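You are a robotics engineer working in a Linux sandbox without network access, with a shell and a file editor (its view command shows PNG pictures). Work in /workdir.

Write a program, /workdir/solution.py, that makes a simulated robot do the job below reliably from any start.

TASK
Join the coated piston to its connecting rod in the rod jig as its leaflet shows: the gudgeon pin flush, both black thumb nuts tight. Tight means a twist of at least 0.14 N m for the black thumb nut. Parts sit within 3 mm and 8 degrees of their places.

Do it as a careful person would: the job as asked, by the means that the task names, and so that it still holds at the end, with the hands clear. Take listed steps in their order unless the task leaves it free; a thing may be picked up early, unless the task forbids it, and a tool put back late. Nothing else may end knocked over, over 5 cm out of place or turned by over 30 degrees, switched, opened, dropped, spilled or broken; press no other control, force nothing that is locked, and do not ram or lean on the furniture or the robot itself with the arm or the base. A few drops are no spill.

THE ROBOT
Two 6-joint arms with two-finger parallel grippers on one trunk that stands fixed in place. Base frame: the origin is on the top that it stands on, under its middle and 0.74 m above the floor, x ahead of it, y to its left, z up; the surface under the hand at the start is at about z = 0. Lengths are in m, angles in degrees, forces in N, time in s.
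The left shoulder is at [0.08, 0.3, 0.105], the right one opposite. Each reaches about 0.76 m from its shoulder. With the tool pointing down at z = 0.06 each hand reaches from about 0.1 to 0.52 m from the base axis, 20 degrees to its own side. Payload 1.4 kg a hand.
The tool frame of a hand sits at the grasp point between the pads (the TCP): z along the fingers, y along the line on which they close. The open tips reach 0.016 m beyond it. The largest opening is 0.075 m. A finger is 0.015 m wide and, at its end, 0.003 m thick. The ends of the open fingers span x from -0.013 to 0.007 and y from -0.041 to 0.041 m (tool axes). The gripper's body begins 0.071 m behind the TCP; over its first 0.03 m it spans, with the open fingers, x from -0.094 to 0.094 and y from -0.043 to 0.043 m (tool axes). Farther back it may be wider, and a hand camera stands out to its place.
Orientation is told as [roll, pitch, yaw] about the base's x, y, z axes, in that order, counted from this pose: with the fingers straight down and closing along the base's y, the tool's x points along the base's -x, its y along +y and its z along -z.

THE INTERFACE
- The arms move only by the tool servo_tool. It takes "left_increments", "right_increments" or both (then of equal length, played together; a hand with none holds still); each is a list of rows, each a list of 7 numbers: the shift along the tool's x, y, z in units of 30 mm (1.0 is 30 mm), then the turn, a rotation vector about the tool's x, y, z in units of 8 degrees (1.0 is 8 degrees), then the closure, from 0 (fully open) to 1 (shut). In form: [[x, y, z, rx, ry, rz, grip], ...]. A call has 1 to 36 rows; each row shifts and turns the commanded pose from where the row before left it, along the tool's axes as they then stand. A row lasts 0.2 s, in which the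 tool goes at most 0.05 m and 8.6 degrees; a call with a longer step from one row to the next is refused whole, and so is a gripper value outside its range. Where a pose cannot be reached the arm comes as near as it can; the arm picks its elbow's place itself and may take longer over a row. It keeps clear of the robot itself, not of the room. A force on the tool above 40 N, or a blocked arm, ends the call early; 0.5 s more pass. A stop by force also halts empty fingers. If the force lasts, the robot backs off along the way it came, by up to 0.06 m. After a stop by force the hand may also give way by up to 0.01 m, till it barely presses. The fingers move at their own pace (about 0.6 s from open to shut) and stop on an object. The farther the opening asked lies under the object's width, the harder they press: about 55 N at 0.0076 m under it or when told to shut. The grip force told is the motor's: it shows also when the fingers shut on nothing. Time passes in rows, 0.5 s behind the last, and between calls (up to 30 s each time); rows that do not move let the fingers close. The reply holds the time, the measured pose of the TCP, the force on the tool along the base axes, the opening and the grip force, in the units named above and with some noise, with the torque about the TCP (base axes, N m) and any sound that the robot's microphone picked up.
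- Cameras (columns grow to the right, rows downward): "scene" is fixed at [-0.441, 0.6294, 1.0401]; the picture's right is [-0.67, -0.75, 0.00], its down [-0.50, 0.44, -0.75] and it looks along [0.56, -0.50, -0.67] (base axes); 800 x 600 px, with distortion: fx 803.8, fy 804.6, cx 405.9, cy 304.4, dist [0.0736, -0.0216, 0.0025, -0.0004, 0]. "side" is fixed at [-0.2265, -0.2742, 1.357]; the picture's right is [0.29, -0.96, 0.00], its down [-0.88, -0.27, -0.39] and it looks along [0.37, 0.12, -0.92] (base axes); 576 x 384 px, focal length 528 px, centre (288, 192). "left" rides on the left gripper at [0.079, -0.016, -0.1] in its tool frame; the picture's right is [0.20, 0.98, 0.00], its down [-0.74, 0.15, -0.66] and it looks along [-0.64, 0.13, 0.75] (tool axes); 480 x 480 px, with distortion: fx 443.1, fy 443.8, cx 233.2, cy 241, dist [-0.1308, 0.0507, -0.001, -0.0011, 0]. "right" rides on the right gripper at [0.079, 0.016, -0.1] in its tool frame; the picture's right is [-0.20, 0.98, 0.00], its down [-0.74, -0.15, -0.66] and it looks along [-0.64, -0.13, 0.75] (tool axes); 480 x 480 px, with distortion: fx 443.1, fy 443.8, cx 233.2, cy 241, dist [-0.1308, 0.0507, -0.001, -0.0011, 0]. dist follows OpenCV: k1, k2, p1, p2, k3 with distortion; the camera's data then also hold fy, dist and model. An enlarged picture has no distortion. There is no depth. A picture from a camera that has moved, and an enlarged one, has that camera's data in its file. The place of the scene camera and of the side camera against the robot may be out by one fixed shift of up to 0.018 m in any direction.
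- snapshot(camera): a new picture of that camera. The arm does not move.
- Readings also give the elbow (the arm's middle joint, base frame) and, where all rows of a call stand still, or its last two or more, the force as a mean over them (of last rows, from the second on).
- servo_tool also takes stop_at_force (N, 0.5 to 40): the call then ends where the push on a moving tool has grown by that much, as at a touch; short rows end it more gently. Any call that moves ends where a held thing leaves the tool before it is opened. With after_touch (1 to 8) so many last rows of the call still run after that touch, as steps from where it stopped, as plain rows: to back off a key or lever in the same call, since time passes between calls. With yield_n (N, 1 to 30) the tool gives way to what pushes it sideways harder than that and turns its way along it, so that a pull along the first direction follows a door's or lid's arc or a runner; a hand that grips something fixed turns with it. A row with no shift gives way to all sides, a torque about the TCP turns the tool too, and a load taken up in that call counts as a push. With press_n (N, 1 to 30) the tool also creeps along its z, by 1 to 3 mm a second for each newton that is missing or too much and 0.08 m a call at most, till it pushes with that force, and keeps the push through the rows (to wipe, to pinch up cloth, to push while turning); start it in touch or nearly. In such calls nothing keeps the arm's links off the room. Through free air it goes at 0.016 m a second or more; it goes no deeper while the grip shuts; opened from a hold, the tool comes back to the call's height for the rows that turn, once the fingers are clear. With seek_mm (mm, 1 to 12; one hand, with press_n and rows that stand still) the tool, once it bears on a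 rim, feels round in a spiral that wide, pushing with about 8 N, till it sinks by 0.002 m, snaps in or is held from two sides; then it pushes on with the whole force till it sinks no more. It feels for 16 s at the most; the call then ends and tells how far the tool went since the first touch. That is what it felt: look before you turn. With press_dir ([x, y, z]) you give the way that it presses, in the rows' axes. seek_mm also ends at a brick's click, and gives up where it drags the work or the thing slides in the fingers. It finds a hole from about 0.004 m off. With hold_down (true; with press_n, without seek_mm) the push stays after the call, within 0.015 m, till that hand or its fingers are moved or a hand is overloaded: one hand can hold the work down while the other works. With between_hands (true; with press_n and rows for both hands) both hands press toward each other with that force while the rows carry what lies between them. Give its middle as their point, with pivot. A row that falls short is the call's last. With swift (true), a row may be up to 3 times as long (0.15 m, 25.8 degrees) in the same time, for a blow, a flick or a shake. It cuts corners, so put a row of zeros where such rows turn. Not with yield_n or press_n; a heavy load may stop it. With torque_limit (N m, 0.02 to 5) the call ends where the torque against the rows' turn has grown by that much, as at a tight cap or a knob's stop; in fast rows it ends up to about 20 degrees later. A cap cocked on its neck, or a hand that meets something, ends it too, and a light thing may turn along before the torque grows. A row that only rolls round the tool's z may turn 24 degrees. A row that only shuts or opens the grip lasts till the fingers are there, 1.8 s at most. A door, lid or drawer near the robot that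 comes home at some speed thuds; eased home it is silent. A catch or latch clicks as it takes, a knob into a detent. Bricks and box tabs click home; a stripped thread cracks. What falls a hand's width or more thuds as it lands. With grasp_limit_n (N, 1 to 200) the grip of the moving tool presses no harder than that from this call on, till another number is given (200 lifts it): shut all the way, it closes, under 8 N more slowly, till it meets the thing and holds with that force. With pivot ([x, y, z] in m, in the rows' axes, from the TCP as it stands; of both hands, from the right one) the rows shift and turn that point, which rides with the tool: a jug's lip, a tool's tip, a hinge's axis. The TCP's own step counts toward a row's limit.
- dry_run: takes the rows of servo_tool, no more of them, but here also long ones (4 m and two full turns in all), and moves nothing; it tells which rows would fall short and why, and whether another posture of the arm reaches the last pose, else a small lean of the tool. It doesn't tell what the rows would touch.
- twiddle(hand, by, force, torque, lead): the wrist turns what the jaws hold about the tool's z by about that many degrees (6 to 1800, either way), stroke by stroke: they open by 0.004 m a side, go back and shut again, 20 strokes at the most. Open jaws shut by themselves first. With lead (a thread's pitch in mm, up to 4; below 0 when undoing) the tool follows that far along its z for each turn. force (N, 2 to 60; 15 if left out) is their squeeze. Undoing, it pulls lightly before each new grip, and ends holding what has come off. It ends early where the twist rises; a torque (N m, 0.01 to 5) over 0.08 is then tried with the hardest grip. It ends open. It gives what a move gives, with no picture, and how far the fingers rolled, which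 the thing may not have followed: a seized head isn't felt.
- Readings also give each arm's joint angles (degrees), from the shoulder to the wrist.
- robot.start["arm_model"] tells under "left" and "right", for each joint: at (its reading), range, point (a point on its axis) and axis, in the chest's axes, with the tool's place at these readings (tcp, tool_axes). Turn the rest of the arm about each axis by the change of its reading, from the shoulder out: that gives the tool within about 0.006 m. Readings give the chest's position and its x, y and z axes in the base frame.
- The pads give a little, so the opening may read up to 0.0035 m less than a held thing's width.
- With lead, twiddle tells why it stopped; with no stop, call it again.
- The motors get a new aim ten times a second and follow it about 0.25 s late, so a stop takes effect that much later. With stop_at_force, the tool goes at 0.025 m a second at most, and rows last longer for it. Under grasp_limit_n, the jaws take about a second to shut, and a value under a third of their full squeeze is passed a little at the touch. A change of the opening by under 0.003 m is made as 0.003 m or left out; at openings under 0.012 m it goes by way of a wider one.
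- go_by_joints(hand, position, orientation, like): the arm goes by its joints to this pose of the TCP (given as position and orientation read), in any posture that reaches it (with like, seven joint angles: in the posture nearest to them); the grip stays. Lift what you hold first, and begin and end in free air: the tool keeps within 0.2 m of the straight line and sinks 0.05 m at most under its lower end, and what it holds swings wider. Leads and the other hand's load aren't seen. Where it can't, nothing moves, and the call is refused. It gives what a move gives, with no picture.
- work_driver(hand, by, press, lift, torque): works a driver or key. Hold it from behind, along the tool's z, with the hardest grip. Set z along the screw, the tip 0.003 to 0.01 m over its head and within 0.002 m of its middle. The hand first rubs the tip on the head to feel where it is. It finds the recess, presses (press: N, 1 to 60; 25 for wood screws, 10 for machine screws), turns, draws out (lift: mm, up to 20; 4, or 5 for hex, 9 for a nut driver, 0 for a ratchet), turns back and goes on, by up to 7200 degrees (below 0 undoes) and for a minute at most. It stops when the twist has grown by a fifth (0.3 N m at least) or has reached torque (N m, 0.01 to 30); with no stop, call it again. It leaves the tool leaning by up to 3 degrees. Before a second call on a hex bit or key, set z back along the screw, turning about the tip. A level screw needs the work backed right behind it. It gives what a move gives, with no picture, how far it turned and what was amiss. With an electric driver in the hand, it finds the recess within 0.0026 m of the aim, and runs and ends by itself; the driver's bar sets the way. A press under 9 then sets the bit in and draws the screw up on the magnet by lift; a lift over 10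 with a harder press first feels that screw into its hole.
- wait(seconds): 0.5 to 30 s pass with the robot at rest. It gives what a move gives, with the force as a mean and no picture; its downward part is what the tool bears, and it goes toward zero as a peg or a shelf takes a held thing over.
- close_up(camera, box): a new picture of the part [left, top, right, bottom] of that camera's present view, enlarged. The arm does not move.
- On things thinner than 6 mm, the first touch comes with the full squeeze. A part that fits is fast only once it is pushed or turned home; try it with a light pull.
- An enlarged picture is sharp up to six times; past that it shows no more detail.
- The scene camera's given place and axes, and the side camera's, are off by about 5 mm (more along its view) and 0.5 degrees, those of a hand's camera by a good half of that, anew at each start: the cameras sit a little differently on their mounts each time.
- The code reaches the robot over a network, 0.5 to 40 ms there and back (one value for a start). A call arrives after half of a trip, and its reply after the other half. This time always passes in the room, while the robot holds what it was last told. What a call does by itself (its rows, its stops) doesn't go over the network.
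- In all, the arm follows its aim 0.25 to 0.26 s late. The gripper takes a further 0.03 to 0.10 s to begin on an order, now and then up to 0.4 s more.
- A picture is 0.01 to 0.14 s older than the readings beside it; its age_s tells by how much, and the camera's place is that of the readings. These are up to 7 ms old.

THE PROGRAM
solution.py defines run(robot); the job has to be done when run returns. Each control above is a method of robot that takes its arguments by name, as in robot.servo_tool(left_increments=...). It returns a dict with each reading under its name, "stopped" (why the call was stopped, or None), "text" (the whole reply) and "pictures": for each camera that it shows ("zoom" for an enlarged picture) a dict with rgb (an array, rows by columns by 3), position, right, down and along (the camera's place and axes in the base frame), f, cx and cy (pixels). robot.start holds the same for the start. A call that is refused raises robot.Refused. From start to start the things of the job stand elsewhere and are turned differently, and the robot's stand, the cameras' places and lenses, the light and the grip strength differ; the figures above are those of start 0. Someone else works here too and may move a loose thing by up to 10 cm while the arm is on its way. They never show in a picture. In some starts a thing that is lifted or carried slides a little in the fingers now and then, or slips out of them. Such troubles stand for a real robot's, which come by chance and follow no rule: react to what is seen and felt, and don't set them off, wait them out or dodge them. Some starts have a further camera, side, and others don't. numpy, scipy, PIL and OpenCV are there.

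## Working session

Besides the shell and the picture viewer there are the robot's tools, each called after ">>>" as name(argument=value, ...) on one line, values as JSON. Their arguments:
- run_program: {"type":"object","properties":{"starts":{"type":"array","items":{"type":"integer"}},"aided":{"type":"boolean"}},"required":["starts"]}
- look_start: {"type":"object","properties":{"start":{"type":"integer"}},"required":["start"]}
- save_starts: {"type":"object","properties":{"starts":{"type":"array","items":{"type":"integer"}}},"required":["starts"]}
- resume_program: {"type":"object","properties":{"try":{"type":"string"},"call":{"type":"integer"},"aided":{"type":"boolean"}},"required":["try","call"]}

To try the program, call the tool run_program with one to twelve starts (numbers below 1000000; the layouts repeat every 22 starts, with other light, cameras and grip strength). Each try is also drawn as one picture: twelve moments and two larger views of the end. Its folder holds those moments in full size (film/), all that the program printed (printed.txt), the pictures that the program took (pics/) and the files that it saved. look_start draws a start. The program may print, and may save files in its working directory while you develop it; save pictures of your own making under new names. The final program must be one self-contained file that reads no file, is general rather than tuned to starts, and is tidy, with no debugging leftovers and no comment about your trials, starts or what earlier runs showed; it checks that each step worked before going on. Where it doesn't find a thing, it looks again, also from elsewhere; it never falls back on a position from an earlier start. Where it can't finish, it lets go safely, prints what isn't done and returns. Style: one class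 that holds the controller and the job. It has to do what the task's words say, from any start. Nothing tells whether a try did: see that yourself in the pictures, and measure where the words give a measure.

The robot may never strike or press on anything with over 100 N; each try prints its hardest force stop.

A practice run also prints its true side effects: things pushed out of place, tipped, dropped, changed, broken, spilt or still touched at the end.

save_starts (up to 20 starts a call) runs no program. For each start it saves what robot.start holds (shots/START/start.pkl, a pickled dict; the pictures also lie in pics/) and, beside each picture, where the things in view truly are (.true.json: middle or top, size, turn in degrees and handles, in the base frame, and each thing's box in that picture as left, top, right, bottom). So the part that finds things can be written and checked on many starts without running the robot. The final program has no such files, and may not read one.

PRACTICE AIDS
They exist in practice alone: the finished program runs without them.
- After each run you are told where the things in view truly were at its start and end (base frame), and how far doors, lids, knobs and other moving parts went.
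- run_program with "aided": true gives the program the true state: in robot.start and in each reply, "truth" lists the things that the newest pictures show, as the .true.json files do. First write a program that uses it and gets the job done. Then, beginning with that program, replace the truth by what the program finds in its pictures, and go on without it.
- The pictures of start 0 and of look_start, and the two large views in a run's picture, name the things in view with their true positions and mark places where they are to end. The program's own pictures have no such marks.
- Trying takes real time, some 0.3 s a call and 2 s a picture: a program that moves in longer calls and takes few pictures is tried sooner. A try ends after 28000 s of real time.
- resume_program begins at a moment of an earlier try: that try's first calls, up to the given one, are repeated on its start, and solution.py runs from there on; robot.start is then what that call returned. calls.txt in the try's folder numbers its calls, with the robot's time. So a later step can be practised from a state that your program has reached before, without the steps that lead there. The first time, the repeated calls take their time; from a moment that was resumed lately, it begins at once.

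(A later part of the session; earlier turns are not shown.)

```bash
cd /workdir; cat src/i_hands.py
```

```text
    # ------------------------------------------------------------ choosing a hold

    def ease(self, hand, tools):
        """How readily an arm takes some poses: far from its joints' ends and with the fingers pointing down."""
        margins = self.margin(hand, backward(self.arms[hand].base, tools))
        return np.where(margins > 2, 0.2 * np.minimum(margins, 15) - np.arccos(-tools[..., 2, 2].clip(-1, 1)), -np.inf)

    def rate(self, hand, tools, stop, opening, obstacles):
        """How well a hand gets to each of some poses at a stop and away, either backing off or by the stop's move."""
        ways = [tools] + [way for share in (1, 0.5, 0.2) for way in (frame(share * stop.move) @ tools, backed(tools, share * stop.back))]
        ratings, room = self.ease(hand, np.array(ways)).min(0), np.full(len(tools), np.inf)
        for way in ways:
            left = np.isfinite(ratings) & (room > 2 * MM)
            if left.any():
                joints = backward(self.arms[hand].base, way[left])
                room[left] = np.minimum(room[left], self.clearance(hand, joints, obstacles, opening, close=True))
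        return np.where(room > 2 * MM, ratings + np.minimum(0.65 * room / MM, 4), -np.inf)

    def best_hold(self, hand, part, holds, stops, obstacles, least):
        """Of some holds on a part, the best with which a hand gets to each stop and away again, or None.

        A stop is a pose of the part, the move that it leaves by, how far the empty hand backs off and the fingers' gap
        to it there. Each hold is first rated as if nothing were in the way, and checked only when that puts it ahead."""
        alike = KINDS[part.kind].alike
        tools = np.array([stop.pose @ alike @ holds.tools[:, None] for stop in stops])
        ratings, checked = self.ease(hand, tools) + 4, np.zeros(tools.shape[:3], bool)
        while True:
            totals = holds.merits + ratings.max(2).sum(0)
            best = np.argmax(totals)
            if totals[best] <= least:
                return None
            turns = ratings[:, best].argmax(1)
            pending = [k for k, turn in enumerate(turns) if not checked[k, best, turn]]
            if not pending:
                return Record(hand=hand, part=part, stops=stops, rating=totals[best], width=holds.widths[best],
                              tools=alike[turns] @ holds.tools[best])
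            k = pending[-1]
            hopes = holds.merits[:, None] + ratings[k] + np.delete(ratings, k, axis=0).max(2).sum(0)[:, None]
            hopes[checked[k]] = -np.inf
            batch = np.argsort(-hopes, axis=None)[:100]
            batch = np.unravel_index(batch[hopes.flat[batch] > least - 1e-9], hopes.shape)
            opening = holds.widths[batch[0]].max() + 2 * stops[k].gap
            ratings[k][batch], checked[k][batch] = self.rate(hand, tools[k][batch], stops[k], opening, obstacles), True

    def surroundings(self, part):
        """For each hand, what it has to keep from while it handles a part and the other one is parked."""
        return {hand: self.obstacles(hand, 7 * MM, part, arm_bodies(other, self.arms[other].base, PARKED, WIDEST))
                for hand, other in OTHER.items()}

    def choose(self, part, holds, courses, surroundings):
        """The best hand and hold for a part, on the best of some courses of stops, or None."""
        best = None
        for hand, stops in product(HANDS, courses):
            best = self.best_hold(hand, part, holds, stops, surroundings[hand], best.rating if best else 0) or best
        return best

    def seat(self, step, gap=0.0, mate=None):
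        """Where a step's part has to go, or a gap short of that, going by where one of its mates is."""
        mate = self.placed[mate or step.gates[-1].mate]
        axes = mate.pose @ inverse(mate.place)
        if mate.kind not in ('piston', 'rod'):
            axes = frame(mate.pose[:3, 3] - carry(self.jig.pose, mate.place[:3, 3])) @ self.jig.pose
        return axes @ frame(step.way * gap) @ step.place

    def table_stop(self, pose):
        return Record(pose=pose, move=EZ * LIFT, back=BACK_OFF, gap=PICK_GAP)

    def jig_stop(self, step, gap):
        pose = self.seat(step, gap)
        return Record(pose=pose, move=self.seat(step, step.run)[:3, 3] - pose[:3, 3], back=step.back, gap=RELEASE_GAP, step=step)

    def plan(self, part, pose, ways, surroundings):
        """The best hand, hold and way to take a part from a pose to its place, or None."""
        holds = grasps(part.kind)
        if part.kind == 'nut':
            square = (holds.tools[:, 2, 2] < -0.98) & (np.abs(np.linalg.inv(holds.tools)[:, 0] @ [0, 0, 14 * MM, 1]) < MM)
            holds = Record(tools=holds.tools[square], widths=holds.widths[square],
                           merits=holds.merits[square] - 25 * np.abs(holds.tools[square, 0, 2]))
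        return self.choose(part, holds, [[self.table_stop(pose), self.jig_stop(step, step.drop)] for step in ways], surroundings)

    def free_poses(self, part, rests):
        """Poses in which a part could lie on a free spot of the table, the roomier and more central ones rather first."""
        cells = self.table_cells()
        bodies = [*self.room.values(), *self.trunk(), *self.things(part)]
        room = distance_field(body_points(bodies, 4 * MM), 0.1)(cells + 5 * MM * EZ) - part.shape.radius
        merits = np.minimum(room, 0.04) - 0.2 * np.linalg.norm(cells - [0.26, -0.04, 0], axis=1)
        while (room > 0.012).any():
            spot = cells[np.argmax(np.where(room > 0.012, merits + self.rng.normal(0, 0.015, len(cells)), -np.inf))]
            yield on_table(part.shape, turned(EZ, self.rng.uniform(0, 360)) @ rests[self.rng.integers(len(rests))], spot)

    def plan_relay(self, part, ways):
        """A plan to put a part down where it can be taken to its place from; failing that, in another turn; or None."""
        kind, surroundings, options = KINDS[part.kind], self.surroundings(part), []
        for k, pose in enumerate(islice(self.free_poses(part, kind.rests + kind.rare), 120)):
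            onward = self.plan(part, pose, ways, surroundings)
            if onward or (k > 80 and angle_between(pose[2, :3], part.pose[2, :3]) > 45):
                leg = self.choose(part, grasps(part.kind), [[self.table_stop(part.pose), self.table_stop(pose)]], surroundings)
                options += [(leg.rating + (2 * onward.rating if onward else 0), k, leg)] if leg else []
            if len(options) > 4:
                break
        return max(options)[2] if options else None

    # ------------------------------------------------------------ taking a part and putting it down

    def go(self, hand, tool):
        joints = backward(self.arms[hand].base, tool)
        if self.margin(hand, joints) < -1 or not self.travel(hand, joints):
            raise Trouble('the %s hand found no way' % hand)

    def look_at(self, camera, part, others=()):
        middle = carry(part.pose, part.shape.middle)
        return self.look(camera, [*others, part], middle, 2 * part.shape.radius + 0.05)[-1]

    def pick(self, plan):
        """Takes a part as planned, watching it on the way in, and lifts it."""
        hand, part, grasp, arm = plan.hand, plan.part, plan.tools[0], self.arms[plan.hand]
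        self.errand = plan
        self.park(OTHER[hand])
        self.set_grip(hand, plan.width + 2 * PICK_GAP)
        self.go(hand, backed(part.pose @ grasp, BACK_OFF))
        self.unsettle(part, [2, 2, 0], [0, 0, 3])
        for length in (BACK_OFF, 18 * MM, 0):
            goal = backed(part.pose @ grasp, length)
            if length < BACK_OFF:
                self.shift(hand, backed(goal, 3 * MM * (length == 0)))
                self.settle(hand, goal, goal[:3, 3], spread(1.0 if length == 0 else 2.0, 1.2), length > 0)
            if not self.look_at(hand, part) and length:
                raise Trouble('the %s is not where it was' % part.kind)
        self.settle(hand, part.pose @ grasp, self.tool(hand)[:3, 3], spread(0.7, 0.8), False)
        self.set_grip(hand, 0, grasp_limit_n=KINDS[part.kind].squeeze)
        hold = inverse(self.tool(hand)) @ part.pose
        pinched = carry(hold, grasp[:3, 3])
        upright = rotation(np.cross(hold[:3, :3] @ grasp[:3, 1], EY))
        hold = frame(pinched * [1, 0, 1], upright) @ frame(-pinched) @ hold
        arm.load, arm.hold, arm.width, arm.misses = part, hold @ grasp @ inverse(plan.tools[1]), plan.width, 0
        self.note(self.readings)
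        self.unsettle(part, [1.5, 0.7, 1.5], [1.5, 3, 1.5], self.tool(hand)[:3, :3], anew=True)
        self.check_grip(hand)
        self.shift(hand, frame(plan.stops[0].move) @ self.tool(hand))
        self.check_grip(hand)
        self.look_at(hand, part)

    def holds(self, hand):
        return -4.5 * MM < self.arms[hand].opening - self.arms[hand].width < 3 * MM

    def check_grip(self, hand):
        if not self.holds(hand):
            raise Trouble('the %s is not in the hand' % self.arms[hand].load.kind)

    def check_hold(self, hand, step):
        """Checks that a part which has slid in the fingers can still be set in."""
        arm = self.arms[hand]
        if np.abs(pose_twist(arm.hold @ self.errand.tools[1]) / spread(4, 8)).max() > 1:
            obstacles, stop = self.surroundings(arm.load)[hand], self.jig_stop(step, step.drop)
            if self.rate(hand, self.aim(hand, step, step.drop)[None], stop, arm.width + 2 * RELEASE_GAP, obstacles)[0] == -np.inf:
                raise Trouble('the %s has slid in the fingers' % arm.load.kind)

    def carry_to(self, hand, pose):
        """Takes the held part through the air to a pose; it may slide in the fingers on the way."""
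        arm = self.arms[hand]
        self.go(hand, pose @ inverse(arm.hold))
        self.check_grip(hand)
        self.unsettle(arm.load, [1, 0.2, 1], [0.5, 2, 0.5], self.tool(hand)[:3, :3])
        self.look_at(hand, arm.load)

    def release(self, hand, back=BACK_OFF):
        """Lets go of the load and backs off."""
        arm, part = self.arms[hand], self.arms[hand].load
        self.set_grip(hand, max(arm.width, arm.opening) + 2 * RELEASE_GAP)
        arm.load = None
        self.unsettle(part, [1, 1, 2], 2, anew=True)
        self.shift(hand, backed(self.tool(hand), back), 3 * MM, False)

    def put_down(self, hand, pose):
        arm, part = self.arms[hand], self.arms[hand].load
        self.carry_to(hand, frame(EZ * LIFT) @ pose)
        for height in (12 * MM, 4 * MM):
            self.shift(hand, frame(EZ * height) @ pose @ inverse(arm.hold))
        self.settle(hand, pose @ inverse(arm.hold), pose[:3, 3], spread((3, 3, 0.8), 1.5), False, 8)
        self.release(hand)
        self.unsettle(part, [4, 4, 0], [0, 0, 5])
        if not self.look_at(hand, part):
            raise Trouble('the %s did not stay where it was put' % part.kind)

    # ------------------------------------------------------------ bringing a part to its place

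    def aim(self, hand, step, gap, mate=None):
        """The tool's pose that has the held part a gap short of its place."""
        return self.seat(step, gap, mate) @ inverse(self.arms[hand].hold)

    def gap(self, part, step, gate):
        """How far a part is short of its place."""
        seat = self.seat(step, 0, gate.mate)
        return (carry(part.pose, gate.point) - carry(seat, gate.point)) @ seat[:3, :3] @ step.place[:3, :3].T @ step.way

    def post_watcher(self, hand, tools, part, pose, gate):
        """Brings the other hand's camera to where it adds most to what is known of how a part stands to a gate.

        The part will be at a pose then and the hand at the first of some poses, all of which the camera keeps clear of."""
        arm, other = self.arms[hand], OTHER[hand]
        worker = [arm_bodies(hand, arm.base, joints, arm.opening) for joints in backward(arm.base, np.array([*tools, self.tool(hand)]))
                  if np.isfinite(joints).all()]
        shown, mates = (part.shape, pose), [(each.shape, each.pose) for each in self.placed.values()]
        middle, point, scales = carry(pose, part.shape.middle), carry(pose, gate.point), self.scales(gate.fit)
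        effects = self.thing_effects(part, point) - self.thing_effects(self.placed[gate.mate], point)
        known = np.linalg.inv(effects @ self.doubt @ effects.T + np.diag(0.2 * gate.fit ** 2))

        def cost(joints):
            view = imagined_view((forward(self.arms[other].base, joints) @ self.arms[other].mount)[:3, 3], middle,
                                 2 * part.shape.radius + 0.05)
            left = blur(view, [shown], worker[0] + mates, point) + blur(view, mates, worker[0] + [shown], point)
            return np.trace(scales @ np.linalg.inv(known + np.linalg.inv(left)) @ scales.T)

        options = self.viewpoints(other, middle, (0.19, 0.3), (0, 55), 8000, sum(worker, [shown]))[:120]
        return any(self.travel(other, joints) for joints in sorted(options, key=cost)[:4])

    def watch_gate(self, hand, step, gate):
        final = self.aim(hand, step, step.drop)
        tools = [self.aim(hand, step, gate.contact + HOVER), final, backed(final, step.back)]
        tools += [final @ turned(EZ, roll) for roll in range(30, 360, 30) if step.kind == 'nut']
        self.post_watcher(hand, tools, self.arms[hand].load, self.seat(step, gate.contact + HOVER), gate)
        self.follow(hand, False)

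    def watch(self, part, cameras=HANDS):
        """Sights a part and those that are in place; tells whether a camera found it, or None if none could show it."""
        others = [each for each in self.placed.values() if each is not self.jig and each is not part]
        found = [self.look_at(camera, part, others) for camera in cameras]
        return max((each for each in found if each is not None), default=None)

    def inspect(self, part, gate):
        """Sights a part in the jig with both hands, each from where it sees most."""
        for hand in HANDS:
            self.post_watcher(hand, [], part, part.pose, gate)
        return self.watch(part)

    def jostle_mates(self, kept=0.95):
        for mate in self.placed.values():
            if mate is not self.jig:
                self.jostle(mate, kept)

    def follow(self, hand, touching):
        """Sights the held part and its mates again; where they may have touched, all of them may have moved."""
        arm, part = self.arms[hand], self.arms[hand].load
        self.unsettle(part, np.array([0.1, 0.03, 0.1]) * (1 + 2 * touching), 0.15 + 0.3 * touching, self.tool(hand)[:3, :3])
        if touching:
            self.jostle_mates()
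        self.check_grip(hand)
        found = self.watch(part, [hand, OTHER[hand]])
        arm.misses = 0 if found else arm.misses + (found is not None)
        if arm.misses > 2:
            raise Trouble('the %s was lost from sight' % part.kind)

    def steer(self, hand, step, gate, gap, nudge=np.zeros(3)):
        """The tool's goal for a gap, nudged aside by some tolerances, and where the gate's point is now."""
        aside = self.jig.pose[:3, :3] @ (nudge * gate.fit[:3] * (step.way == 0))
        return frame(aside) @ self.aim(hand, step, gap, gate.mate), carry(self.arms[hand].load.pose, gate.point)

    def line_up(self, hand, step, gate, level, free, slack=1.0, nudge=np.zeros(3)):
        """Brings the held part to a level, its gap short of its place; tells whether the cameras then show it there."""
        arm, force = self.arms[hand], SHOVE
        loose = np.maximum(gate.fit, spread(1.2, 1.2)) if free else 2 * gate.fit
        for _ in range(25):
            gap = self.gap(arm.load, step, gate)
            if np.linalg.norm(self.error(hand, *self.steer(hand, step, gate, level, nudge), slack * gate.fit)) < 1.4:
                return True
            if free and np.linalg.norm(self.error(hand, *self.steer(hand, step, gate, gap), loose)) > 2.5 and gap > level + 3 * MM:
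                self.settle(hand, *self.steer(hand, step, gate, gap), loose)
            elif free and gap > level + 6 * MM:
                self.shift(hand, self.aim(hand, step, max(gap - 0.03, level + 0.3 * (gap - level)), gate.mate), 3 * MM)
            else:
                goal = max(level, gap - 4 * MM)
                tolerance, way = slack * gate.fit if goal == level else loose, -self.jig.pose[:3, :3] @ step.way
                if not self.advance(hand, *self.steer(hand, step, gate, goal, nudge), tolerance, free, way, force * (gap < gate.contact)):
                    force += SHOVE
            self.follow(hand, not free)
            if force > HARDEST_SHOVE:
                break
        return False

    def thread(self, hand, step, gate, free):
        """Lines the held part up at a gate and leads it through; where it lands on the rim, tries again a little aside."""
        arm, nudges = self.arms[hand], list(NUDGES)
        for _ in range(12):
            self.line_up(hand, step, gate, gate.contact + HOVER, free, nudge=nudges[0])
            if self.gap(arm.load, step, gate) > gate.contact + 3 * HOVER:
                break
            self.settle(hand, *self.steer(hand, step, gate, gate.contact - 2 * ENTERED, nudges[0]), 1.4 * gate.fit, False, 6)
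            self.follow(hand, True)
            gap = self.gap(arm.load, step, gate)
            if gap < gate.contact - ENTERED:
                return
            if np.linalg.norm(self.error(hand, *self.steer(hand, step, gate, gap, nudges[0]), gate.fit)) < 1.5:
                nudges.append(nudges.pop(0))
        raise Trouble('the %s did not go in' % step.name)

    def approach(self, hand, step, gate, free):
        """Brings the held part near a gate, and sights it there from two sides."""
        self.watch_gate(hand, step, gate)
        if self.gap(self.arms[hand].load, step, gate) > gate.contact + 4 * HOVER:
            self.line_up(hand, step, gate, gate.contact + 3 * HOVER, free, 2.5)
        self.watch_gate(hand, step, gate)
        self.check_hold(hand, step)

    def set_in(self, hand, step):
        """Leads the held part through its gates and lets it go."""
        part = self.arms[hand].load
        for gate in step.gates:
            self.approach(hand, step, gate, gate is step.gates[0])
            self.thread(hand, step, gate, gate is step.gates[0])
        if not self.line_up(hand, step, gate, step.drop, False, 2):
            raise Trouble('the %s did not go home' % step.name)
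        self.release(hand, step.back)
        self.jostle_mates(0.8)
        if step.way[2]:
            part.pose = frame(-EZ * self.gap(part, step, gate)) @ part.pose

    def sits(self, part, step, gap=0.0):
        """Tells whether a part is in its place, or a gap short of it, as far as is known."""
        limits = np.where(step.gates[-1].fit > 5 * DEG, np.pi, spread(2, 4))
        return np.abs(self.scales(limits) @ gap_at(part.pose[:3, 3], part.pose, self.seat(step, gap))).max() < 1

    def confirm(self, part, step):
        """Checks that a part sits in its place; in doubt, from other sides too."""
        if not (self.watch(part) and self.sits(part, step)) and not (self.inspect(part, step.gates[-1]) and self.sits(part, step)):
            raise Trouble('the %s does not sit right' % step.name)
        part.place, self.placed[step.name] = step.place, part
        self.jostle(part, 0)
        self.watch(part)

    # ------------------------------------------------------------ the pin

    def push(self, hand, part, step, stance, beyond):
        """Drives the pin before the fingertips, from a little behind it to a little beyond its place."""
        gap, force, way = self.gap(part, step, PUSH_GATE), SHOVE, -self.jig.pose[:3, :3] @ step.way
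        for _ in range(20):
            self.watch(self.placed['piston'])
            tips = self.tool(hand) @ inverse(stance)
            level = (self.seat(step)[:3, 3] - tips[:3, 3]) @ way
            if level < PUSH_GATE.fit[1] - beyond or force > HARDEST_SHOVE:
                break
            free = level > gap + 6 * MM
            goal = self.seat(step, gap + 2 * MM if free else max(level - 4 * MM, -beyond))
            if not self.advance(hand, goal @ stance, tips[:3, 3], PUSH_GATE.fit * (1 + (level > 5 * MM)), free, way, force * (not free)):
                force += SHOVE
            gap = min(gap, (self.seat(step)[:3, 3] - (self.tool(hand) @ inverse(stance))[:3, 3]) @ way + beyond)
            part.pose = self.seat(step, gap)
            self.jostle_mates()

    def push_home(self, part, ways):
        """Pushes the pin in, from whichever side it stands out, till it is flush."""
        beyond, last = 0, None
        for _ in range(6):
            if not (self.watch(part) or self.inspect(part, PUSH_GATE)):
                raise Trouble('the pin was lost from sight')
            gap, step = max(((self.gap(part, step, PUSH_GATE), step) for step in ways), key=lambda each: each[0])
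            if gap < FLUSH:
                return
            beyond, last = min(beyond + gap, 2.5 * MM) if step is last else 0, step
            stop = self.jig_stop(step, 3 * MM)
            stop.move, stop.back, stop.gap = stop.move * (gap + 0.012) / step.run, 0, 0
            plan = self.choose(part, pushes(), [[stop]], self.surroundings(part))
            if not plan:
                break
            hand, tools = plan.hand, [self.seat(step, level) @ plan.tools[0] for level in (0, gap + 0.012)]
            self.park(OTHER[hand])
            self.go(hand, backed(tools[1], 0.02))
            self.set_grip(hand, PUSH_OPENING)
            self.shift(hand, tools[1])
            self.post_watcher(hand, tools, part, self.seat(step, 2 * MM), PUSH_GATE)
            self.push(hand, part, step, plan.tools[0], beyond)
            self.shift(hand, tools[1], 3 * MM, False)
            self.unsettle(part, [0.5, 1.5, 0.5], 1, self.jig.pose[:3, :3], anew=True)
        raise Trouble('the pin could not be pushed flush')

    # ------------------------------------------------------------ the steps

    def loose(self, kind):
        return [part for part in self.parts if part.kind == kind and part.place is None and part.pose is not None]

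    def fetch(self, ways):
        """Takes a part for a step in a hold that it can be set in with, by way of the table where it has to."""
        for _ in range(4):
            parts = self.loose(ways[0].kind)
            plans = list(filter(None, [self.plan(part, part.pose, ways, self.surroundings(part)) for part in parts]))
            direct, plans = bool(plans), plans or list(filter(None, [self.plan_relay(part, ways) for part in parts]))
            if not plans:
                break
            plan = max(plans, key=lambda each: each.rating + 100 * self.in_jig(each.part))
            self.pick(plan)
            if direct:
                return plan
            self.put_down(plan.hand, plan.stops[1].pose)
        raise Trouble('no way was found to take the %s' % ways[0].name)

    def in_jig(self, part):
        x, y, z = carry(inverse(self.jig.pose) @ part.pose, part.shape.middle)
        return abs(x) < 0.045 and abs(y) < 0.03 + 0.05 * (z > 0.035)

    def entered(self, part, step):
        """Tells whether a part is in its place, or, if it is the pin or a nut, on its way there."""
        gap = self.gap(part, step, step.gates[-1])
        return self.sits(part, step, np.clip(gap, 0, step.drop + 12 * MM * (part.kind == 'pin')) * (part.kind in ('pin', 'nut')))

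    def attempt(self, ways):
        begun = [(part, step) for part, step in product(self.loose(ways[0].kind), ways) if self.entered(part, step)]
        if begun:
            part, step = begun[0]
        else:
            plan = self.fetch(ways)
            part, step = plan.part, plan.stops[1].step
            self.carry_to(plan.hand, self.seat(step, step.run))
            if part.kind == 'nut':
                self.screw_on(plan.hand, step)
            else:
                self.set_in(plan.hand, step)
        if part.kind == 'pin':
            self.push_home(part, ways)
        self.confirm(part, step)

    def empty_hands(self):
        """Puts back what a hand still holds, and parks both."""
        for hand, arm in self.arms.items():
            if arm.load and self.holds(hand):
                step = getattr(self.errand.stops[1], 'step', None)
                if step and self.in_jig(arm.load):
                    self.shift(hand, frame(self.seat(step, step.run)[:3, 3] - self.seat(step, self.gap(arm.load, step, step.gates[-1]))[:3, 3])
                               @ self.tool(hand), 3 * MM, False)
                self.put_down(hand, self.errand.stops[0].pose)
            elif arm.load:
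                self.release(hand)
            elif not self.park(hand):
                self.shift(hand, backed(self.tool(hand), BACK_OFF), 3 * MM, False)
        for hand in HANDS:
            self.park(hand)

    def regroup(self, ways):
        """After a mishap: empties the hands and finds the part that was being handled anew."""
        self.empty_hands()
        part, spot = self.errand and self.errand.part, None
        if part and part.place is None and part.pose is not None:
            spot = part.pose[:3, 3]
            for guess in [part.pose, self.seat(ways[0])] * int(self.in_jig(part)):
                part.pose = guess
                self.unsettle(part, 2, 3, anew=True)
                if self.inspect(part, ways[0].gates[-1]):
                    break
            else:
                part.pose = None
        self.errand = None
        for hand in HANDS:
            self.park(hand)
        self.recover(spot)

    def do(self, ways):
        """Carries out a step, starting afresh where something goes wrong; tells whether it is done."""
        for attempt in range(ATTEMPTS):
            try:
                if attempt:
                    self.regroup(ways)
                self.attempt(ways)
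                return True
            except (Trouble, self.robot.Refused) as trouble:
                print('At the %s: %s.' % (ways[0].name, trouble))
        return False
```

```bash
cd /workdir; cat src/f_move.py
```

```text
# ---------------------------------------------------------------- the job

class Trouble(Exception):
    """A step did not work."""


class PistonJob:
    def __init__(self, robot):
        self.robot = robot
        self.rng = np.random.default_rng(0)
        self.doubt = np.zeros((0, 0))
        self.arms = {hand: Record(slot=self.allot(ARM_DOUBT), errors=np.zeros(21), base=ARM_BASE[hand], command=None,
                                  grip=0.0, load=None, hold=None, misses=0, sag=np.zeros(6), sides=np.zeros(6),
                                  breaks=np.array([BREAKS, BREAKS]))
                     for hand in HANDS}
        self.jig, *self.parts = (Record(slot=self.allot([0] * 6), kind=kind, shape=shape, pose=None, place=None)
                                 for kind, shape in [('jig', JIG)] + [(kind, SHAPES[kind]) for kind in PARTS])
        self.jig.place = np.eye(4)
        for thing in [self.jig, *self.parts]:
            thing.biases = {hand: Record(slot=self.allot([1] * 6), value=np.zeros(6), sight=EZ, count=1) for hand in HANDS}
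        self.placed = {'jig': self.jig}
        self.room, self.wood, self.lenses = {}, {}, {}
        self.errand = None
        self.note(robot.start)
        for hand, arm in self.arms.items():
            arm.sighted = arm.read
            arm.given_mount = arm.mount = self.find_mount(hand)

    # ------------------------------------------------------------ readings and rows

    def note(self, reply):
        self.readings = reply
        for hand, arm in self.arms.items():
            arm.read = read_joints(reply, hand)
            arm.opening = reply[hand + '_grip_width']
            if arm.load:
                arm.load.pose = self.tool(hand) @ arm.hold
        return reply

    def joints(self, hand):
        return self.arms[hand].read + self.offsets(hand)

    def offsets(self, hand):
        arm = self.arms[hand]
        return arm.errors[OFFSETS] + arm.errors[PLAY] - BACKLASH * arm.sides

    def margin(self, hand, joints):
        return joint_margin(joints - self.offsets(hand))

    def tool(self, hand):
        return forward(self.arms[hand].base, self.joints(hand))

    def anchor(self, hand):
        """Makes sure that the commanded pose, from which rows count, is known."""
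        arm = self.arms[hand]
        if arm.command is None:
            aim = np.clip(arm.read + self.sag(hand, self.joints(hand)), JOINT_LOW, JOINT_HIGH)
            tool = forward(ARM_BASE[hand], aim)
            orientation = Rotation.from_matrix(tool[:3, :3] @ DOWN).as_euler('xyz', degrees=True)
            self.note(self.robot.go_by_joints(hand=hand, position=tool[:3, 3].tolist(), orientation=orientation.tolist(),
                                              like=list(self.readings[hand + '_joint angles'])))
            arm.command = aim

    def rows(self, hand, start, aims):
        tools = forward(ARM_BASE[hand], np.array([start, *aims]))
        steps = inverse(tools[:-1]) @ tools[1:]
        return [[*(step[:3, 3] / 0.03).tolist(), *(rotation_vector(step) / DEG / 8).tolist(), self.arms[hand].grip]
                for step in steps]

    def play(self, hand, aims, **options):
        """Sends the arm through joint aims, given as readings; tells whether it ran them all."""
        arm = self.arms[hand]
        self.anchor(hand)
        path = [arm.command]
        for aim in np.clip(aims, JOINT_LOW, JOINT_HIGH):
            step = np.abs(self.rows(hand, path[-1], [aim])[0][:6])
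            count = int(max(np.linalg.norm(step[:3]) / 1.5, np.linalg.norm(step[3:]))) + 1
            path += list(np.linspace(path[-1], aim, count + 1)[1:])
        for first in range(1, len(path), 36):
            aims = path[first:first + 36]
            reply = self.note(self.robot.servo_tool(**{hand + '_increments': self.rows(hand, arm.command, aims)}, **options))
            arm.command = aims[-1]
            if reply['stopped'] or any('out of reach' in key for key in reply):
                print('The %s arm was stopped: %s' % (hand, reply['stopped'] or 'out of reach'))
                arm.command = None
                return False
        return True

    def sag(self, hand, joints):
        """How much an arm's aims have to lie beyond where it is to rest: what its load needs and what has been learnt."""
        arm = self.arms[hand]
        if not arm.load:
            return arm.sag
        middle = carry(forward(arm.base, joints) @ arm.hold, arm.load.shape.middle)
        return arm.sag + KINDS[arm.load.kind].weight * joint_effects(arm.base, joints, middle)[2] / STIFFNESS

    def glide(self, hand, path, free=True, push=0):
        """Follows a row of joint angles, leading each joint by its friction and a push; in free air it learns how they sag."""
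        arm, aims = self.arms[hand], []
        last = self.joints(hand)
        for joints in path:
            moving = np.abs(joints - last) > 0.08 * DEG
            arm.sides, last = np.where(moving, np.sign(joints - last), arm.sides), np.where(moving, joints, last)
            trailing = np.abs(path[-1] - last) > 0.08 * DEG
            rest = joints - self.offsets(hand) + self.sag(hand, joints)
            aims.append(rest + push + arm.sides * np.where(moving | trailing, LAG, PRELOAD))
        goal = path[-1] - self.offsets(hand)
        if not self.play(hand, [*aims, aims[-1], aims[-1], rest + arm.sides * PRELOAD]):
            return False
        learning = 0.4 * moving * (free | (BREAKS == 0) & (len(path) == 1) & ~np.any(push))
        arm.sag = np.clip(arm.sag + learning * np.clip(goal - arm.read, -DEG, DEG), -MOST_SAG, MOST_SAG)
        return True

    def pulse(self, hand, wanted):
        """Breaks some joints loose for one small step, and learns from it how large a pulse that takes."""
        arm = self.arms[hand]
        self.anchor(hand)
        before, sign, which = arm.read, np.sign(wanted), ((wanted < 0).astype(int), np.arange(6))
        rest = np.where(BREAKS, before + self.sag(hand, self.joints(hand)), arm.command)
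        done = self.play(hand, [rest + sign * arm.breaks[which] + wanted / PULSE_GAIN, rest + wanted / 2])
        moved = sign * (arm.read - before)
        least = np.where(moved < 0.04 * DEG, 0.1, -0.15) * BREAKS
        change = np.clip(0.5 * (np.abs(wanted) - moved) / PULSE_GAIN, least, 0.3 * BREAKS)
        arm.breaks[which] = np.clip(arm.breaks[which] + change * np.abs(sign), 0, 2.5 * BREAKS)
        return done

    def error(self, hand, goal, point, tolerance):
        """How far a point of the tool is from where a pose has it, in tolerances along and about the jig's axes."""
        return self.scales(tolerance) @ gap_at(point, self.tool(hand), goal)

    def scales(self, tolerance):
        return block_diag(*[self.jig.pose[:3, :3].T] * 2) / tolerance[:, None]

    def settle(self, hand, goal, point, tolerance, free=True, tries=20):
        """Brings the tool to a pose by pulses; tells whether it got there. It gives up where longer steps fall short."""
        arm, held_up = self.arms[hand], 0
        learnt = arm.breaks.copy(), arm.sag
        for _ in range(tries):
            gap, start = self.error(hand, goal, point, tolerance), self.joints(hand)
            if np.linalg.norm(gap) < 1 or held_up > 2 * free:
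                break
            wanted = steadiest_move(self.scales(tolerance) @ joint_effects(arm.base, start, point), gap)
            if np.abs(wanted).max() > DEG or np.abs(wanted[BREAKS == 0]).max() > 0.15 * DEG:
                wanted *= np.abs(wanted) > BREAKS / 3
                held_up += 3 * (not self.glide(hand, [start + wanted], free))
                held_up += np.abs(start + wanted - self.joints(hand)).max() > 0.8 * DEG
            else:
                held_up += 3 * (not self.pulse(hand, wanted * (BREAKS > 0)))
        there = np.linalg.norm(self.error(hand, goal, point, tolerance)) < 1
        if not there and (held_up > 2 or not free):
            arm.breaks, arm.sag = learnt
        return there

    def advance(self, hand, goal, point, tolerance, free, way, force):
        """Takes a short step along a way, with a force added if it sticks; tells whether the tool came on."""
        def left():
            return gap_at(point, self.tool(hand), goal)[:3] @ way

        enough = max(1.2 * MM, left() - MM)
        self.settle(hand, goal, point, tolerance, free, 16 if free else 8)
        if left() > enough and force:
            push = force * way @ joint_effects(self.arms[hand].base, self.joints(hand), point)[:3] / STIFFNESS
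            self.shift(hand, goal, 8 * MM, False, push)
        return left() < enough

    def straight(self, hand, goal, length):
        """Tool poses on the straight line to a goal, about a length apart."""
        start = self.tool(hand)
        twist = pose_twist(inverse(start) @ goal)
        count = int(np.linalg.norm(twist * FINE_WEIGHTS) / length) + 1
        return np.array([start @ twist_pose(twist * k / count) for k in range(1, count + 1)])

    def shift(self, hand, goal, length=4 * MM, free=True, push=0):
        """Glides on a straight line to a pose of the tool, about a length a row."""
        path = backward(self.arms[hand].base, self.straight(hand, goal, length))
        return (self.margin(hand, path) > -3).all() and self.glide(hand, path, free, push)

    def set_grip(self, hand, opening, **options):
        arm = self.arms[hand]
        self.anchor(hand)
        arm.grip = float(np.clip(1 - opening / WIDEST, 0, 1))
        self.play(hand, [arm.command] * 3, **options)

    # ------------------------------------------------------------ keeping clear

    def bodies(self, hand):
        arm = self.arms[hand]
        return arm_bodies(hand, arm.base, self.joints(hand), arm.opening)

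    def trunk(self):
        shift = np.mean([arm.errors[SHIFT] for arm in self.arms.values()], axis=0)
        return [(MAST, frame(shift))] + [(BASE_PLATE, arm.base) for arm in self.arms.values()]

    def things(self, *without):
        """The jig and the parts, as far as they have been found, as bodies."""
        return [(thing.shape, thing.pose) for thing in [self.jig, *self.parts]
                if thing.pose is not None and not any(thing is other for other in without)]

    def obstacles(self, hand, limit=0.03, without=None, others=None):
        """The distance field of what a hand has to keep from; others stand for the other arm."""
        near = [*self.room.values(), *self.trunk(), *self.things(self.arms[hand].load, without)]
        far = self.bodies(OTHER[hand]) if others is None else others
        return distance_field(np.r_[body_points(near, 2 * MM), body_points(far, 10 * MM)], limit)

    def clearance(self, hand, joints, obstacles, opening, close=False):
        """For each set of joint angles, how far the arm keeps from obstacles, the table and itself.

        Close to the work, the fingers are taken more exactly and may come nearer to the table, and the load is left out."""
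        arm = self.arms[hand]
        frames = link_frames(arm.base, np.nan_to_num(joints))
        bodies = hand_bodies(np.eye(4), opening) + [(CAMERA_BODY[hand], np.eye(4))]
        bodies += [(arm.load.shape, arm.hold)] if arm.load and not close else []
        hand_points = body_points(bodies, (14 - 5 * close) * MM)
        if close:
            tips = body_points(bodies[:2], 3 * MM)
            hand_points = np.r_[hand_points, tips[tips[:, 2] > -5 * MM]]
        points = np.concatenate([carry(frames[-1], hand_points)] + [carry(frames[k], LINK_POINTS[k]) for k in LINK_POINTS], axis=1)
        room = [obstacles(points).min(1), points[..., 2].min(1) + close * 2.5 * MM,
                np.linalg.norm(frames[4][:, :2, 3] - arm.base[:2, 3], axis=1) - 0.07]
        for link, length, radius in ((0, 0.14, 0.06), (1, 0.29, 0.055)):
            local = carry(inverse(frames[link]) @ frames[-1], body_points(bodies, 0.03))
            local[..., 2] -= np.clip(local[..., 2], 0, length)
            room.append(np.linalg.norm(local, axis=2).min(1) - radius)
        return np.min(room, axis=0)

    def route(self, hand, goal, margin):
        """A clear way through the air to some joint angles, as joint angles in short steps, or None."""
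        start, opening, obstacles = self.joints(hand), self.arms[hand].opening, self.obstacles(hand)
        ends = np.array([start, goal])
        tight = 0.8 * self.clearance(hand, ends, obstacles, opening) - MM

        def clear(joints):
            away = np.abs((joints[:, None] - ends) * LEVERS).sum(2)
            needed = np.minimum((tight + 0.1 * away).min(1), margin)
            return (self.clearance(hand, joints, obstacles, opening) >= needed)

        nodes, refused = ends, []
        for spread in (0, 8, 15, 25, 40):
            shares = self.rng.choice([0, 0, 0.25, 0.5, 0.75, 1, 1], (4 * spread, 1))
            lifts = self.rng.uniform(0, 1, (4 * spread, 6)) * [0, -1.5, -1, 1, 0, 0]
            new = start + shares * (goal - start) + spread * DEG * (lifts + self.rng.normal(0, 0.5, lifts.shape))
            new = new[self.margin(hand, new) > 2]
            nodes = np.r_[nodes, new[clear(new)]] if len(new) else nodes
            lengths = np.linalg.norm((nodes[:, None] - nodes) * LEVERS, axis=2) + 0.01
            for _ in range(60):
                for a, b in refused:
                    lengths[a, b] = lengths[b, a] = 0
                before = dijkstra(lengths, indices=1, return_predecessors=True)[1]
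                if before[0] < 0:
                    break
                legs, a = {}, 0
                while a != 1:
                    legs[a, before[a]] = joint_steps(nodes[a], nodes[before[a]], 0.02)
                    a = before[a]
                blocked = [leg for leg, steps in legs.items() if not clear(steps).all()]
                if not blocked:
                    return np.concatenate([joint_steps(nodes[a], nodes[b], 0.06) for a, b in legs])
                refused += blocked
        return None

    def travel(self, hand, goal):
        if np.abs(goal - self.joints(hand)).max() < 1.5 * DEG:
            return True
        for margin in (0.025, 0.025, 0.015, 0.008):
            path = self.route(hand, goal, margin)
            if path is not None and self.glide(hand, path):
                return True
        return False

    def viewpoints(self, hand, point, distances, elevations, count=1500, others=None):
        """Joint angles from which the hand's camera has a point in clear view, above the fingers."""
        arm = self.arms[hand]
        angles = np.c_[self.rng.uniform(-180, 180, count), 90 - self.rng.uniform(*elevations, count),
                       self.rng.uniform(-180, 180, count)]
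        cameras = np.tile(np.eye(4), (count, 1, 1))
        cameras[:, :3, :3] = Rotation.from_euler('ZYZ', angles, degrees=True).as_matrix() @ DOWN
        cameras[:, :3, 3] = point - cameras[:, :3, 2] * self.rng.uniform(*distances, (count, 1))
        joints = backward(arm.base, cameras @ turned(EX, -11) @ inverse(arm.mount))
        joints = joints[self.margin(hand, joints) > 5]
        return joints[self.clearance(hand, joints, self.obstacles(hand, others=others), arm.opening) > 0.025]
```

```bash
cd /workdir; cat src/g_look.py
```

```text
    # ------------------------------------------------------------ looking

    def find_mount(self, hand):
        """Where a hand's camera truly sits on the tool, from how it sees the fingers."""
        view, tool = make_view(self.robot.start['pictures'][hand]), read_tool(self.robot.start, hand)
        *fingers, palm = hand_bodies(tool, self.arms[hand].opening)
        fits = [fit([view], fingers, [palm], view.pose, spread([3, 3, 5], 0.12), (22, 14, 8, 5, 3, 3),
                    view.pose @ frame((0, 0, depth)) @ inverse(view.pose), 4) for depth in (-0.004, 0, 0.004)]
        return inverse(max(fits, key=lambda each: each.score).move @ tool) @ view.pose

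    def picture(self, camera, around=None, size=None):
        """A view from a camera, whole or enlarged to a size round a point."""
        self.loosen()
        if around is None:
            view = make_view(self.robot.snapshot(camera=camera)['pictures'][camera])
            self.wood.setdefault(camera, wood_hue(view))
            self.lenses[camera] = Record(camera=camera, pose=view.pose, focal=view.focal, centre=view.centre, size=view.size)
        else:
            whole = self.lenses[camera]
            self.place_view(whole)
            half = np.clip(size * pixels_per_metre(whole, around) / 2, whole.size[0] / 12, whole.size[1] / 2 - 1)
            middle = np.clip(project(whole, around), half, whole.size - 1 - half)
            box = np.r_[middle - half, middle + half].round().astype(int).tolist()
            view = make_view(self.robot.close_up(camera=camera, box=box)['pictures']['zoom'])
        view.camera = camera
        self.place_view(view)
        return view

    def place_view(self, view):
        """Gives a new view its camera's true pose, as far as it is known, and what of the robot may hide things."""
        view.screens = self.trunk() + [(shape, pose) for hand in HANDS for shape, pose in self.bodies(hand)
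                                       if shape is not CAMERA_BODY.get(view.camera)]
        if view.camera in HANDS:
            view.pose = self.tool(view.camera) @ self.arms[view.camera].mount

    # ------------------------------------------------------------ one Kalman filter for the arms, cameras and parts

    def allot(self, spreads):
        """Makes room in the covariance for some further errors."""
        start = len(self.doubt)
        self.doubt = block_diag(self.doubt, np.diag(np.square(spreads)))
        return slice(start, len(self.doubt))

    def tool_effects(self, hand, point):
        """How a point of a hand moves and turns for each of the errors."""
        arm, effects = self.arms[hand], np.zeros((6, len(self.doubt)))
        joints = joint_effects(arm.base, self.joints(hand), point)
        effects[:, arm.slot] = np.c_[joints, joints, np.eye(6, 3), np.zeros((6, 6))]
        return effects

    def camera_effects(self, hand, point):
        effects = self.tool_effects(hand, point)
        effects[:, self.arms[hand].slot][:, MOUNT] = twist_effects(self.tool(hand), point)
        return effects

    def thing_effects(self, thing, point):
        effects = np.zeros((6, len(self.doubt)))
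        for hand, arm in self.arms.items():
            if arm.load is thing:
                effects = self.tool_effects(hand, point)
        effects[:, thing.slot] = twist_effects(thing.pose, point)
        return effects

    def fade(self, slot, kept, spreads):
        """Forgets a share of what was learnt about some errors, which have these spreads when nothing is known."""
        self.doubt[:, slot] *= kept
        self.doubt[slot] = (self.doubt[slot].T * kept).T
        self.doubt[slot, slot] += np.diag((1 - kept ** 2) * np.square(spreads))

    def loosen(self):
        """Forgets what was learnt about the joints' play, as far as they have moved since."""
        for arm in self.arms.values():
            moved, kept = np.abs(arm.read - arm.sighted), np.ones(len(ARM_DOUBT))
            if moved.max() > 0.1 * DEG:
                kept[PLAY] = np.exp(-(moved + 0.3 * moved.max()) / (6 * DEG) - 0.02)
                self.fade(arm.slot, kept, ARM_DOUBT)
                arm.errors, arm.sighted = arm.errors * kept, arm.read
        self.note(self.readings)

    def jostle(self, part, kept):
        """Allows for a part that is in place having moved within its play."""
        place = self.jig.pose @ part.place
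        part.pose = place @ twist_pose(kept * pose_twist(inverse(place) @ part.pose))
        self.fade(part.slot, kept, KINDS[part.kind].play)

    def unsettle(self, part, millimetres, degrees, axes=None, anew=False):
        """Allows for a part having moved by about so much, along and about some axes through its middle."""
        middle = carry(part.pose, part.shape.middle)
        moves = np.linalg.solve(twist_effects(part.pose, middle), twist_effects(frame(middle, axes), middle))
        moves = moves * spread(millimetres, degrees)
        if anew:
            self.doubt[part.slot] = self.doubt[:, part.slot] = 0
        self.doubt[part.slot, part.slot] += moves @ moves.T

    def correct(self, change):
        for part in self.parts:
            if part.pose is not None:
                part.pose = part.pose @ twist_pose(change[part.slot])
        for thing, hand in product([self.jig, *self.parts], HANDS):
            thing.biases[hand].value += change[thing.biases[hand].slot]
        for hand, arm in self.arms.items():
            arm.errors = arm.errors + change[arm.slot]
            arm.base = frame(arm.errors[SHIFT]) @ ARM_BASE[hand]
            arm.mount = twist_pose(arm.errors[MOUNT]) @ arm.given_mount
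            if arm.load:
                arm.hold = arm.hold @ twist_pose(change[arm.load.slot])
        self.note(self.readings)

    def sight(self, view, thing):
        """Fits a thing to a view and learns from it; tells whether it was there, or None if it could not show.

        A fit has a bias that stays while the thing is seen from the same side. A part that is not yet in place and
        not quite where it should be is taken to have slid, if it fits well nearby."""
        middle, screens = carry(thing.pose, thing.shape.middle), self.things(thing)
        count = len(visible_edges(view, [(thing.shape, thing.pose)], screens, 4)[0])
        if count < max(25, 0.25 * min(pixels_per_metre(view, middle) * thing.shape.radius, 200)):
            return None
        bias, sight = thing.biases[view.camera], unit(view.pose[:3, 3] - middle) @ thing.pose[:3, :3]
        kept = np.exp(-angle_between(sight, bias.sight) / 20 - abs(np.log(count / bias.count)) - 0.005)
        self.fade(bias.slot, kept, np.ones(6))
        bias.value, bias.sight, bias.count = kept * bias.value, sight, count
        effects = self.thing_effects(thing, middle) - self.camera_effects(view.camera, middle)
        slack = np.sqrt(np.diag(effects @ self.doubt @ effects.T))
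        effects[:, bias.slot] = root = square_root(blur(view, [(thing.shape, thing.pose)], screens, middle, spread(3, 3)))

        def seeming():
            return frame(middle) @ twist_pose(root @ bias.value) @ frame(-middle) @ thing.pose

        prior = effects @ self.doubt @ effects.T
        result = locate(view, thing.shape, seeming(), screens, prior, np.minimum(slack, np.sqrt(np.diag(prior))), self.rng)
        if thing.place is None and (result.score < LEAST_SCORE or result.twist @ np.linalg.solve(prior, result.twist) > 25):
            wider = prior + np.diag(spread(3, 3) ** 2)
            other = locate(view, thing.shape, seeming(), screens, wider, np.sqrt(np.diag(wider)), self.rng)
            if other.score > max(LEAST_SCORE, result.score + 0.03):
                self.unsettle(thing, 3, 3)
                prior, result = wider, other
        if result.score < LEAST_SCORE - 0.04:
            return False
        seen = inverse(view.pose) @ result.move @ seeming()
        for _ in range(3):
            self.correct(self.doubt @ effects.T @ np.linalg.solve(prior, gap_at(middle, seeming(), view.pose @ seen)))
            self.place_view(view)
        gain = self.doubt @ effects.T @ np.linalg.inv(prior)
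        self.doubt = self.doubt - gain @ (prior - result.covariance) @ gain.T
        return True

    def look(self, camera, things, point, size):
        """Enlarges what lies round a point and sights the jig and some things in it; tells how that went for each."""
        view = self.picture(camera, point, size)
        self.sight(view, self.jig)
        return [self.sight(view, thing) for thing in things]

    # ------------------------------------------------------------ finding the jig and what stands round it

    def jig_in(self, view):
        """The pose of the jig in a view from afar, or None."""
        bench = silhouette(view, [(mesh(block(150, 480, -400, 150, 0, 100)), np.eye(4))]) & ~silhouette(view, view.screens)
        green = colour_maps(view, self.wood[view.camera])['green']
        poses = [frame(spot * [1, 1, 0]) @ turned(EZ, yaw)
                 for spot in blob_spots(view, green * bench, 0.05, 0.055, 4) for yaw in range(-30, 31, 10)]
        fits = search(view, JIG, poses, [], FLAT, 0.05)
        if not fits or fits[0].score < LEAST_SCORE or fits[0].count < 120:
            return None
        return frame(ray_at_height(view, project(view, fits[0].pose[:3, 3]), 0)) @ turned(EZ, rotation_vector(fits[0].pose)[2] / DEG)

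    def find_jig(self):
        for swing in (0, 35, -35):
            for hand, side in zip(HANDS, (1, -1)):
                self.travel(hand, PARKED + [side * swing * DEG, 0, 0, 0, 0, 0])
            for camera in sorted(self.robot.start['pictures'], key=lambda camera: camera in HANDS):
                view = self.picture(camera)
                self.jig.pose = self.jig_in(view)
                if self.jig.pose is not None:
                    self.room.update(furniture=(FURNITURE, self.jig.pose), leaflet=(LEAFLET_ZONE, self.jig.pose))
                    return view
        raise Trouble('the jig was not found')

    def find_leaflet(self, view):
        """Narrows the zone that the arms keep out of down to the leaflet itself, if the view shows it."""
        poses = [self.jig.pose @ frame((0.2, y, 0)) @ turned(EZ, yaw) for y in (-0.1, 0, 0.1) for yaw in range(-8, 9, 2)]
        white = colour_maps(view, self.wood[view.camera])['white']
        covered = silhouette(view, view.screens, 4)
        fits = search(view, LEAFLET, poses, [], FLAT * [1, 1, 0.1, 0.2, 0.2, 1], 0.06, 6)
        matches = [colour_match(view, white, LEAFLET, each.pose, covered) for each in fits]
        scores = [each.score * np.sqrt(shown) * (inside - around) for each, (shown, inside, around) in zip(fits, matches)]
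        best = fits[np.argmax(scores)]
        if max(scores) > 0.25 and abs(best.pose[2, 3]) < 0.015:
            self.room['leaflet'] = (LEAFLET, lowered(view, LEAFLET, best.pose))

    def find_tray(self, view):
        usual = self.jig.pose @ frame((-0.082, -0.205, 0))
        if 'tray' not in self.room and len(visible_edges(view, [(TRAY, usual)], [], 4)[0]) > 150:
            best = search(view, TRAY, [usual @ turned(EZ, yaw) for yaw in range(-6, 7, 3)], [], FLAT, 0.04)[0]
            if best.score > 0.5:
                self.room['tray'] = (TRAY, lowered(view, TRAY, best.pose))

    def park(self, hand):
        return self.travel(hand, PARKED)

    def calibrating_views(self, hand, count=5):
        """Looks at the jig from postures as unlike each other as may be, view by view."""
        options = self.viewpoints(hand, carry(self.jig.pose, JIG.middle), (0.24, 0.4), (35, 90), 5000)
        tried, good = [], 0
        while good < count and len(tried) < 3 * count and len(options):
            if good:
                choice = np.argmax(np.linalg.norm(options[:, None] - tried, axis=2).min(1))
            else:
                choice = np.argmin(np.linalg.norm(options - np.median(options, axis=0), axis=1))
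            tried.append(options[choice])
            options = np.delete(options, choice, axis=0)
            if self.travel(hand, tried[-1]):
                view = self.picture(hand)
                if self.sight(view, self.jig):
                    good += 1
                    if good > 1:
                        yield view
        if good < 3:
            raise Trouble('the %s hand could not see the jig' % hand)

    def cells_shown(self, view, cells, screens):
        """Tells for each spot of the table whether a view shows it, and all round it, sharply enough."""
        points = (cells[:, None] + [[0.03, 0, 0.01], [-0.03, 0, 0.01], [0, 0.03, 0.01], [0, -0.03, 0.01]]).reshape(-1, 3)
        seen = carry(inverse(view.pose), points)
        spots = pixels(view, seen)
        shown = ((spots > 0) & (spots < view.size)).all(1) & (np.linalg.norm(seen, axis=1) < 0.5)
        shown &= unit(view.pose[:3, 3] - points)[:, 2] > 0.6
        shown[shown] = ~hidden(view, seen[shown], front_triangles(view, screens + [(POSTS, self.jig.pose)]))
        return shown.reshape(-1, 4).all(1)

    def scanning_views(self, hand, cells):
        """Takes views from above, one by one, till the hand has seen what it can of some spots of the table."""
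        arm = self.arms[hand]
        options = np.concatenate([self.viewpoints(hand, cell, (0.25, 0.42), (50, 90), 300)[:10]
                                  for cell in cells[::len(cells) // 25 + 1]] + [np.zeros((0, 6))])
        lens, shown = Record(**vars(self.lenses[hand])), np.zeros((len(options), len(cells)), bool)
        for k, tool in enumerate(forward(arm.base, options)):
            lens.pose = tool @ arm.mount
            shown[k] = self.cells_shown(lens, cells, hand_bodies(tool, arm.opening))
        while shown.any():
            choice = np.argmax(shown.sum(1))
            shown[choice] = False
            if self.travel(hand, options[choice]):
                view = self.picture(hand)
                self.sight(view, self.jig)
                shown &= ~self.cells_shown(view, cells, view.screens)
                yield view

    def table_cells(self):
        cells = carry(self.jig.pose, [(x, y, 0) for x in np.arange(-0.23, 0.2, 0.035) for y in np.arange(-0.32, 0.32, 0.035)])
        for centre in (ARM_BASE['left'], ARM_BASE['right'], np.eye(4)):
            cells = cells[np.linalg.norm(cells - centre[:3, 3], axis=1) > 0.1]
        return cells[cells[:, 0] > 0.06]
```

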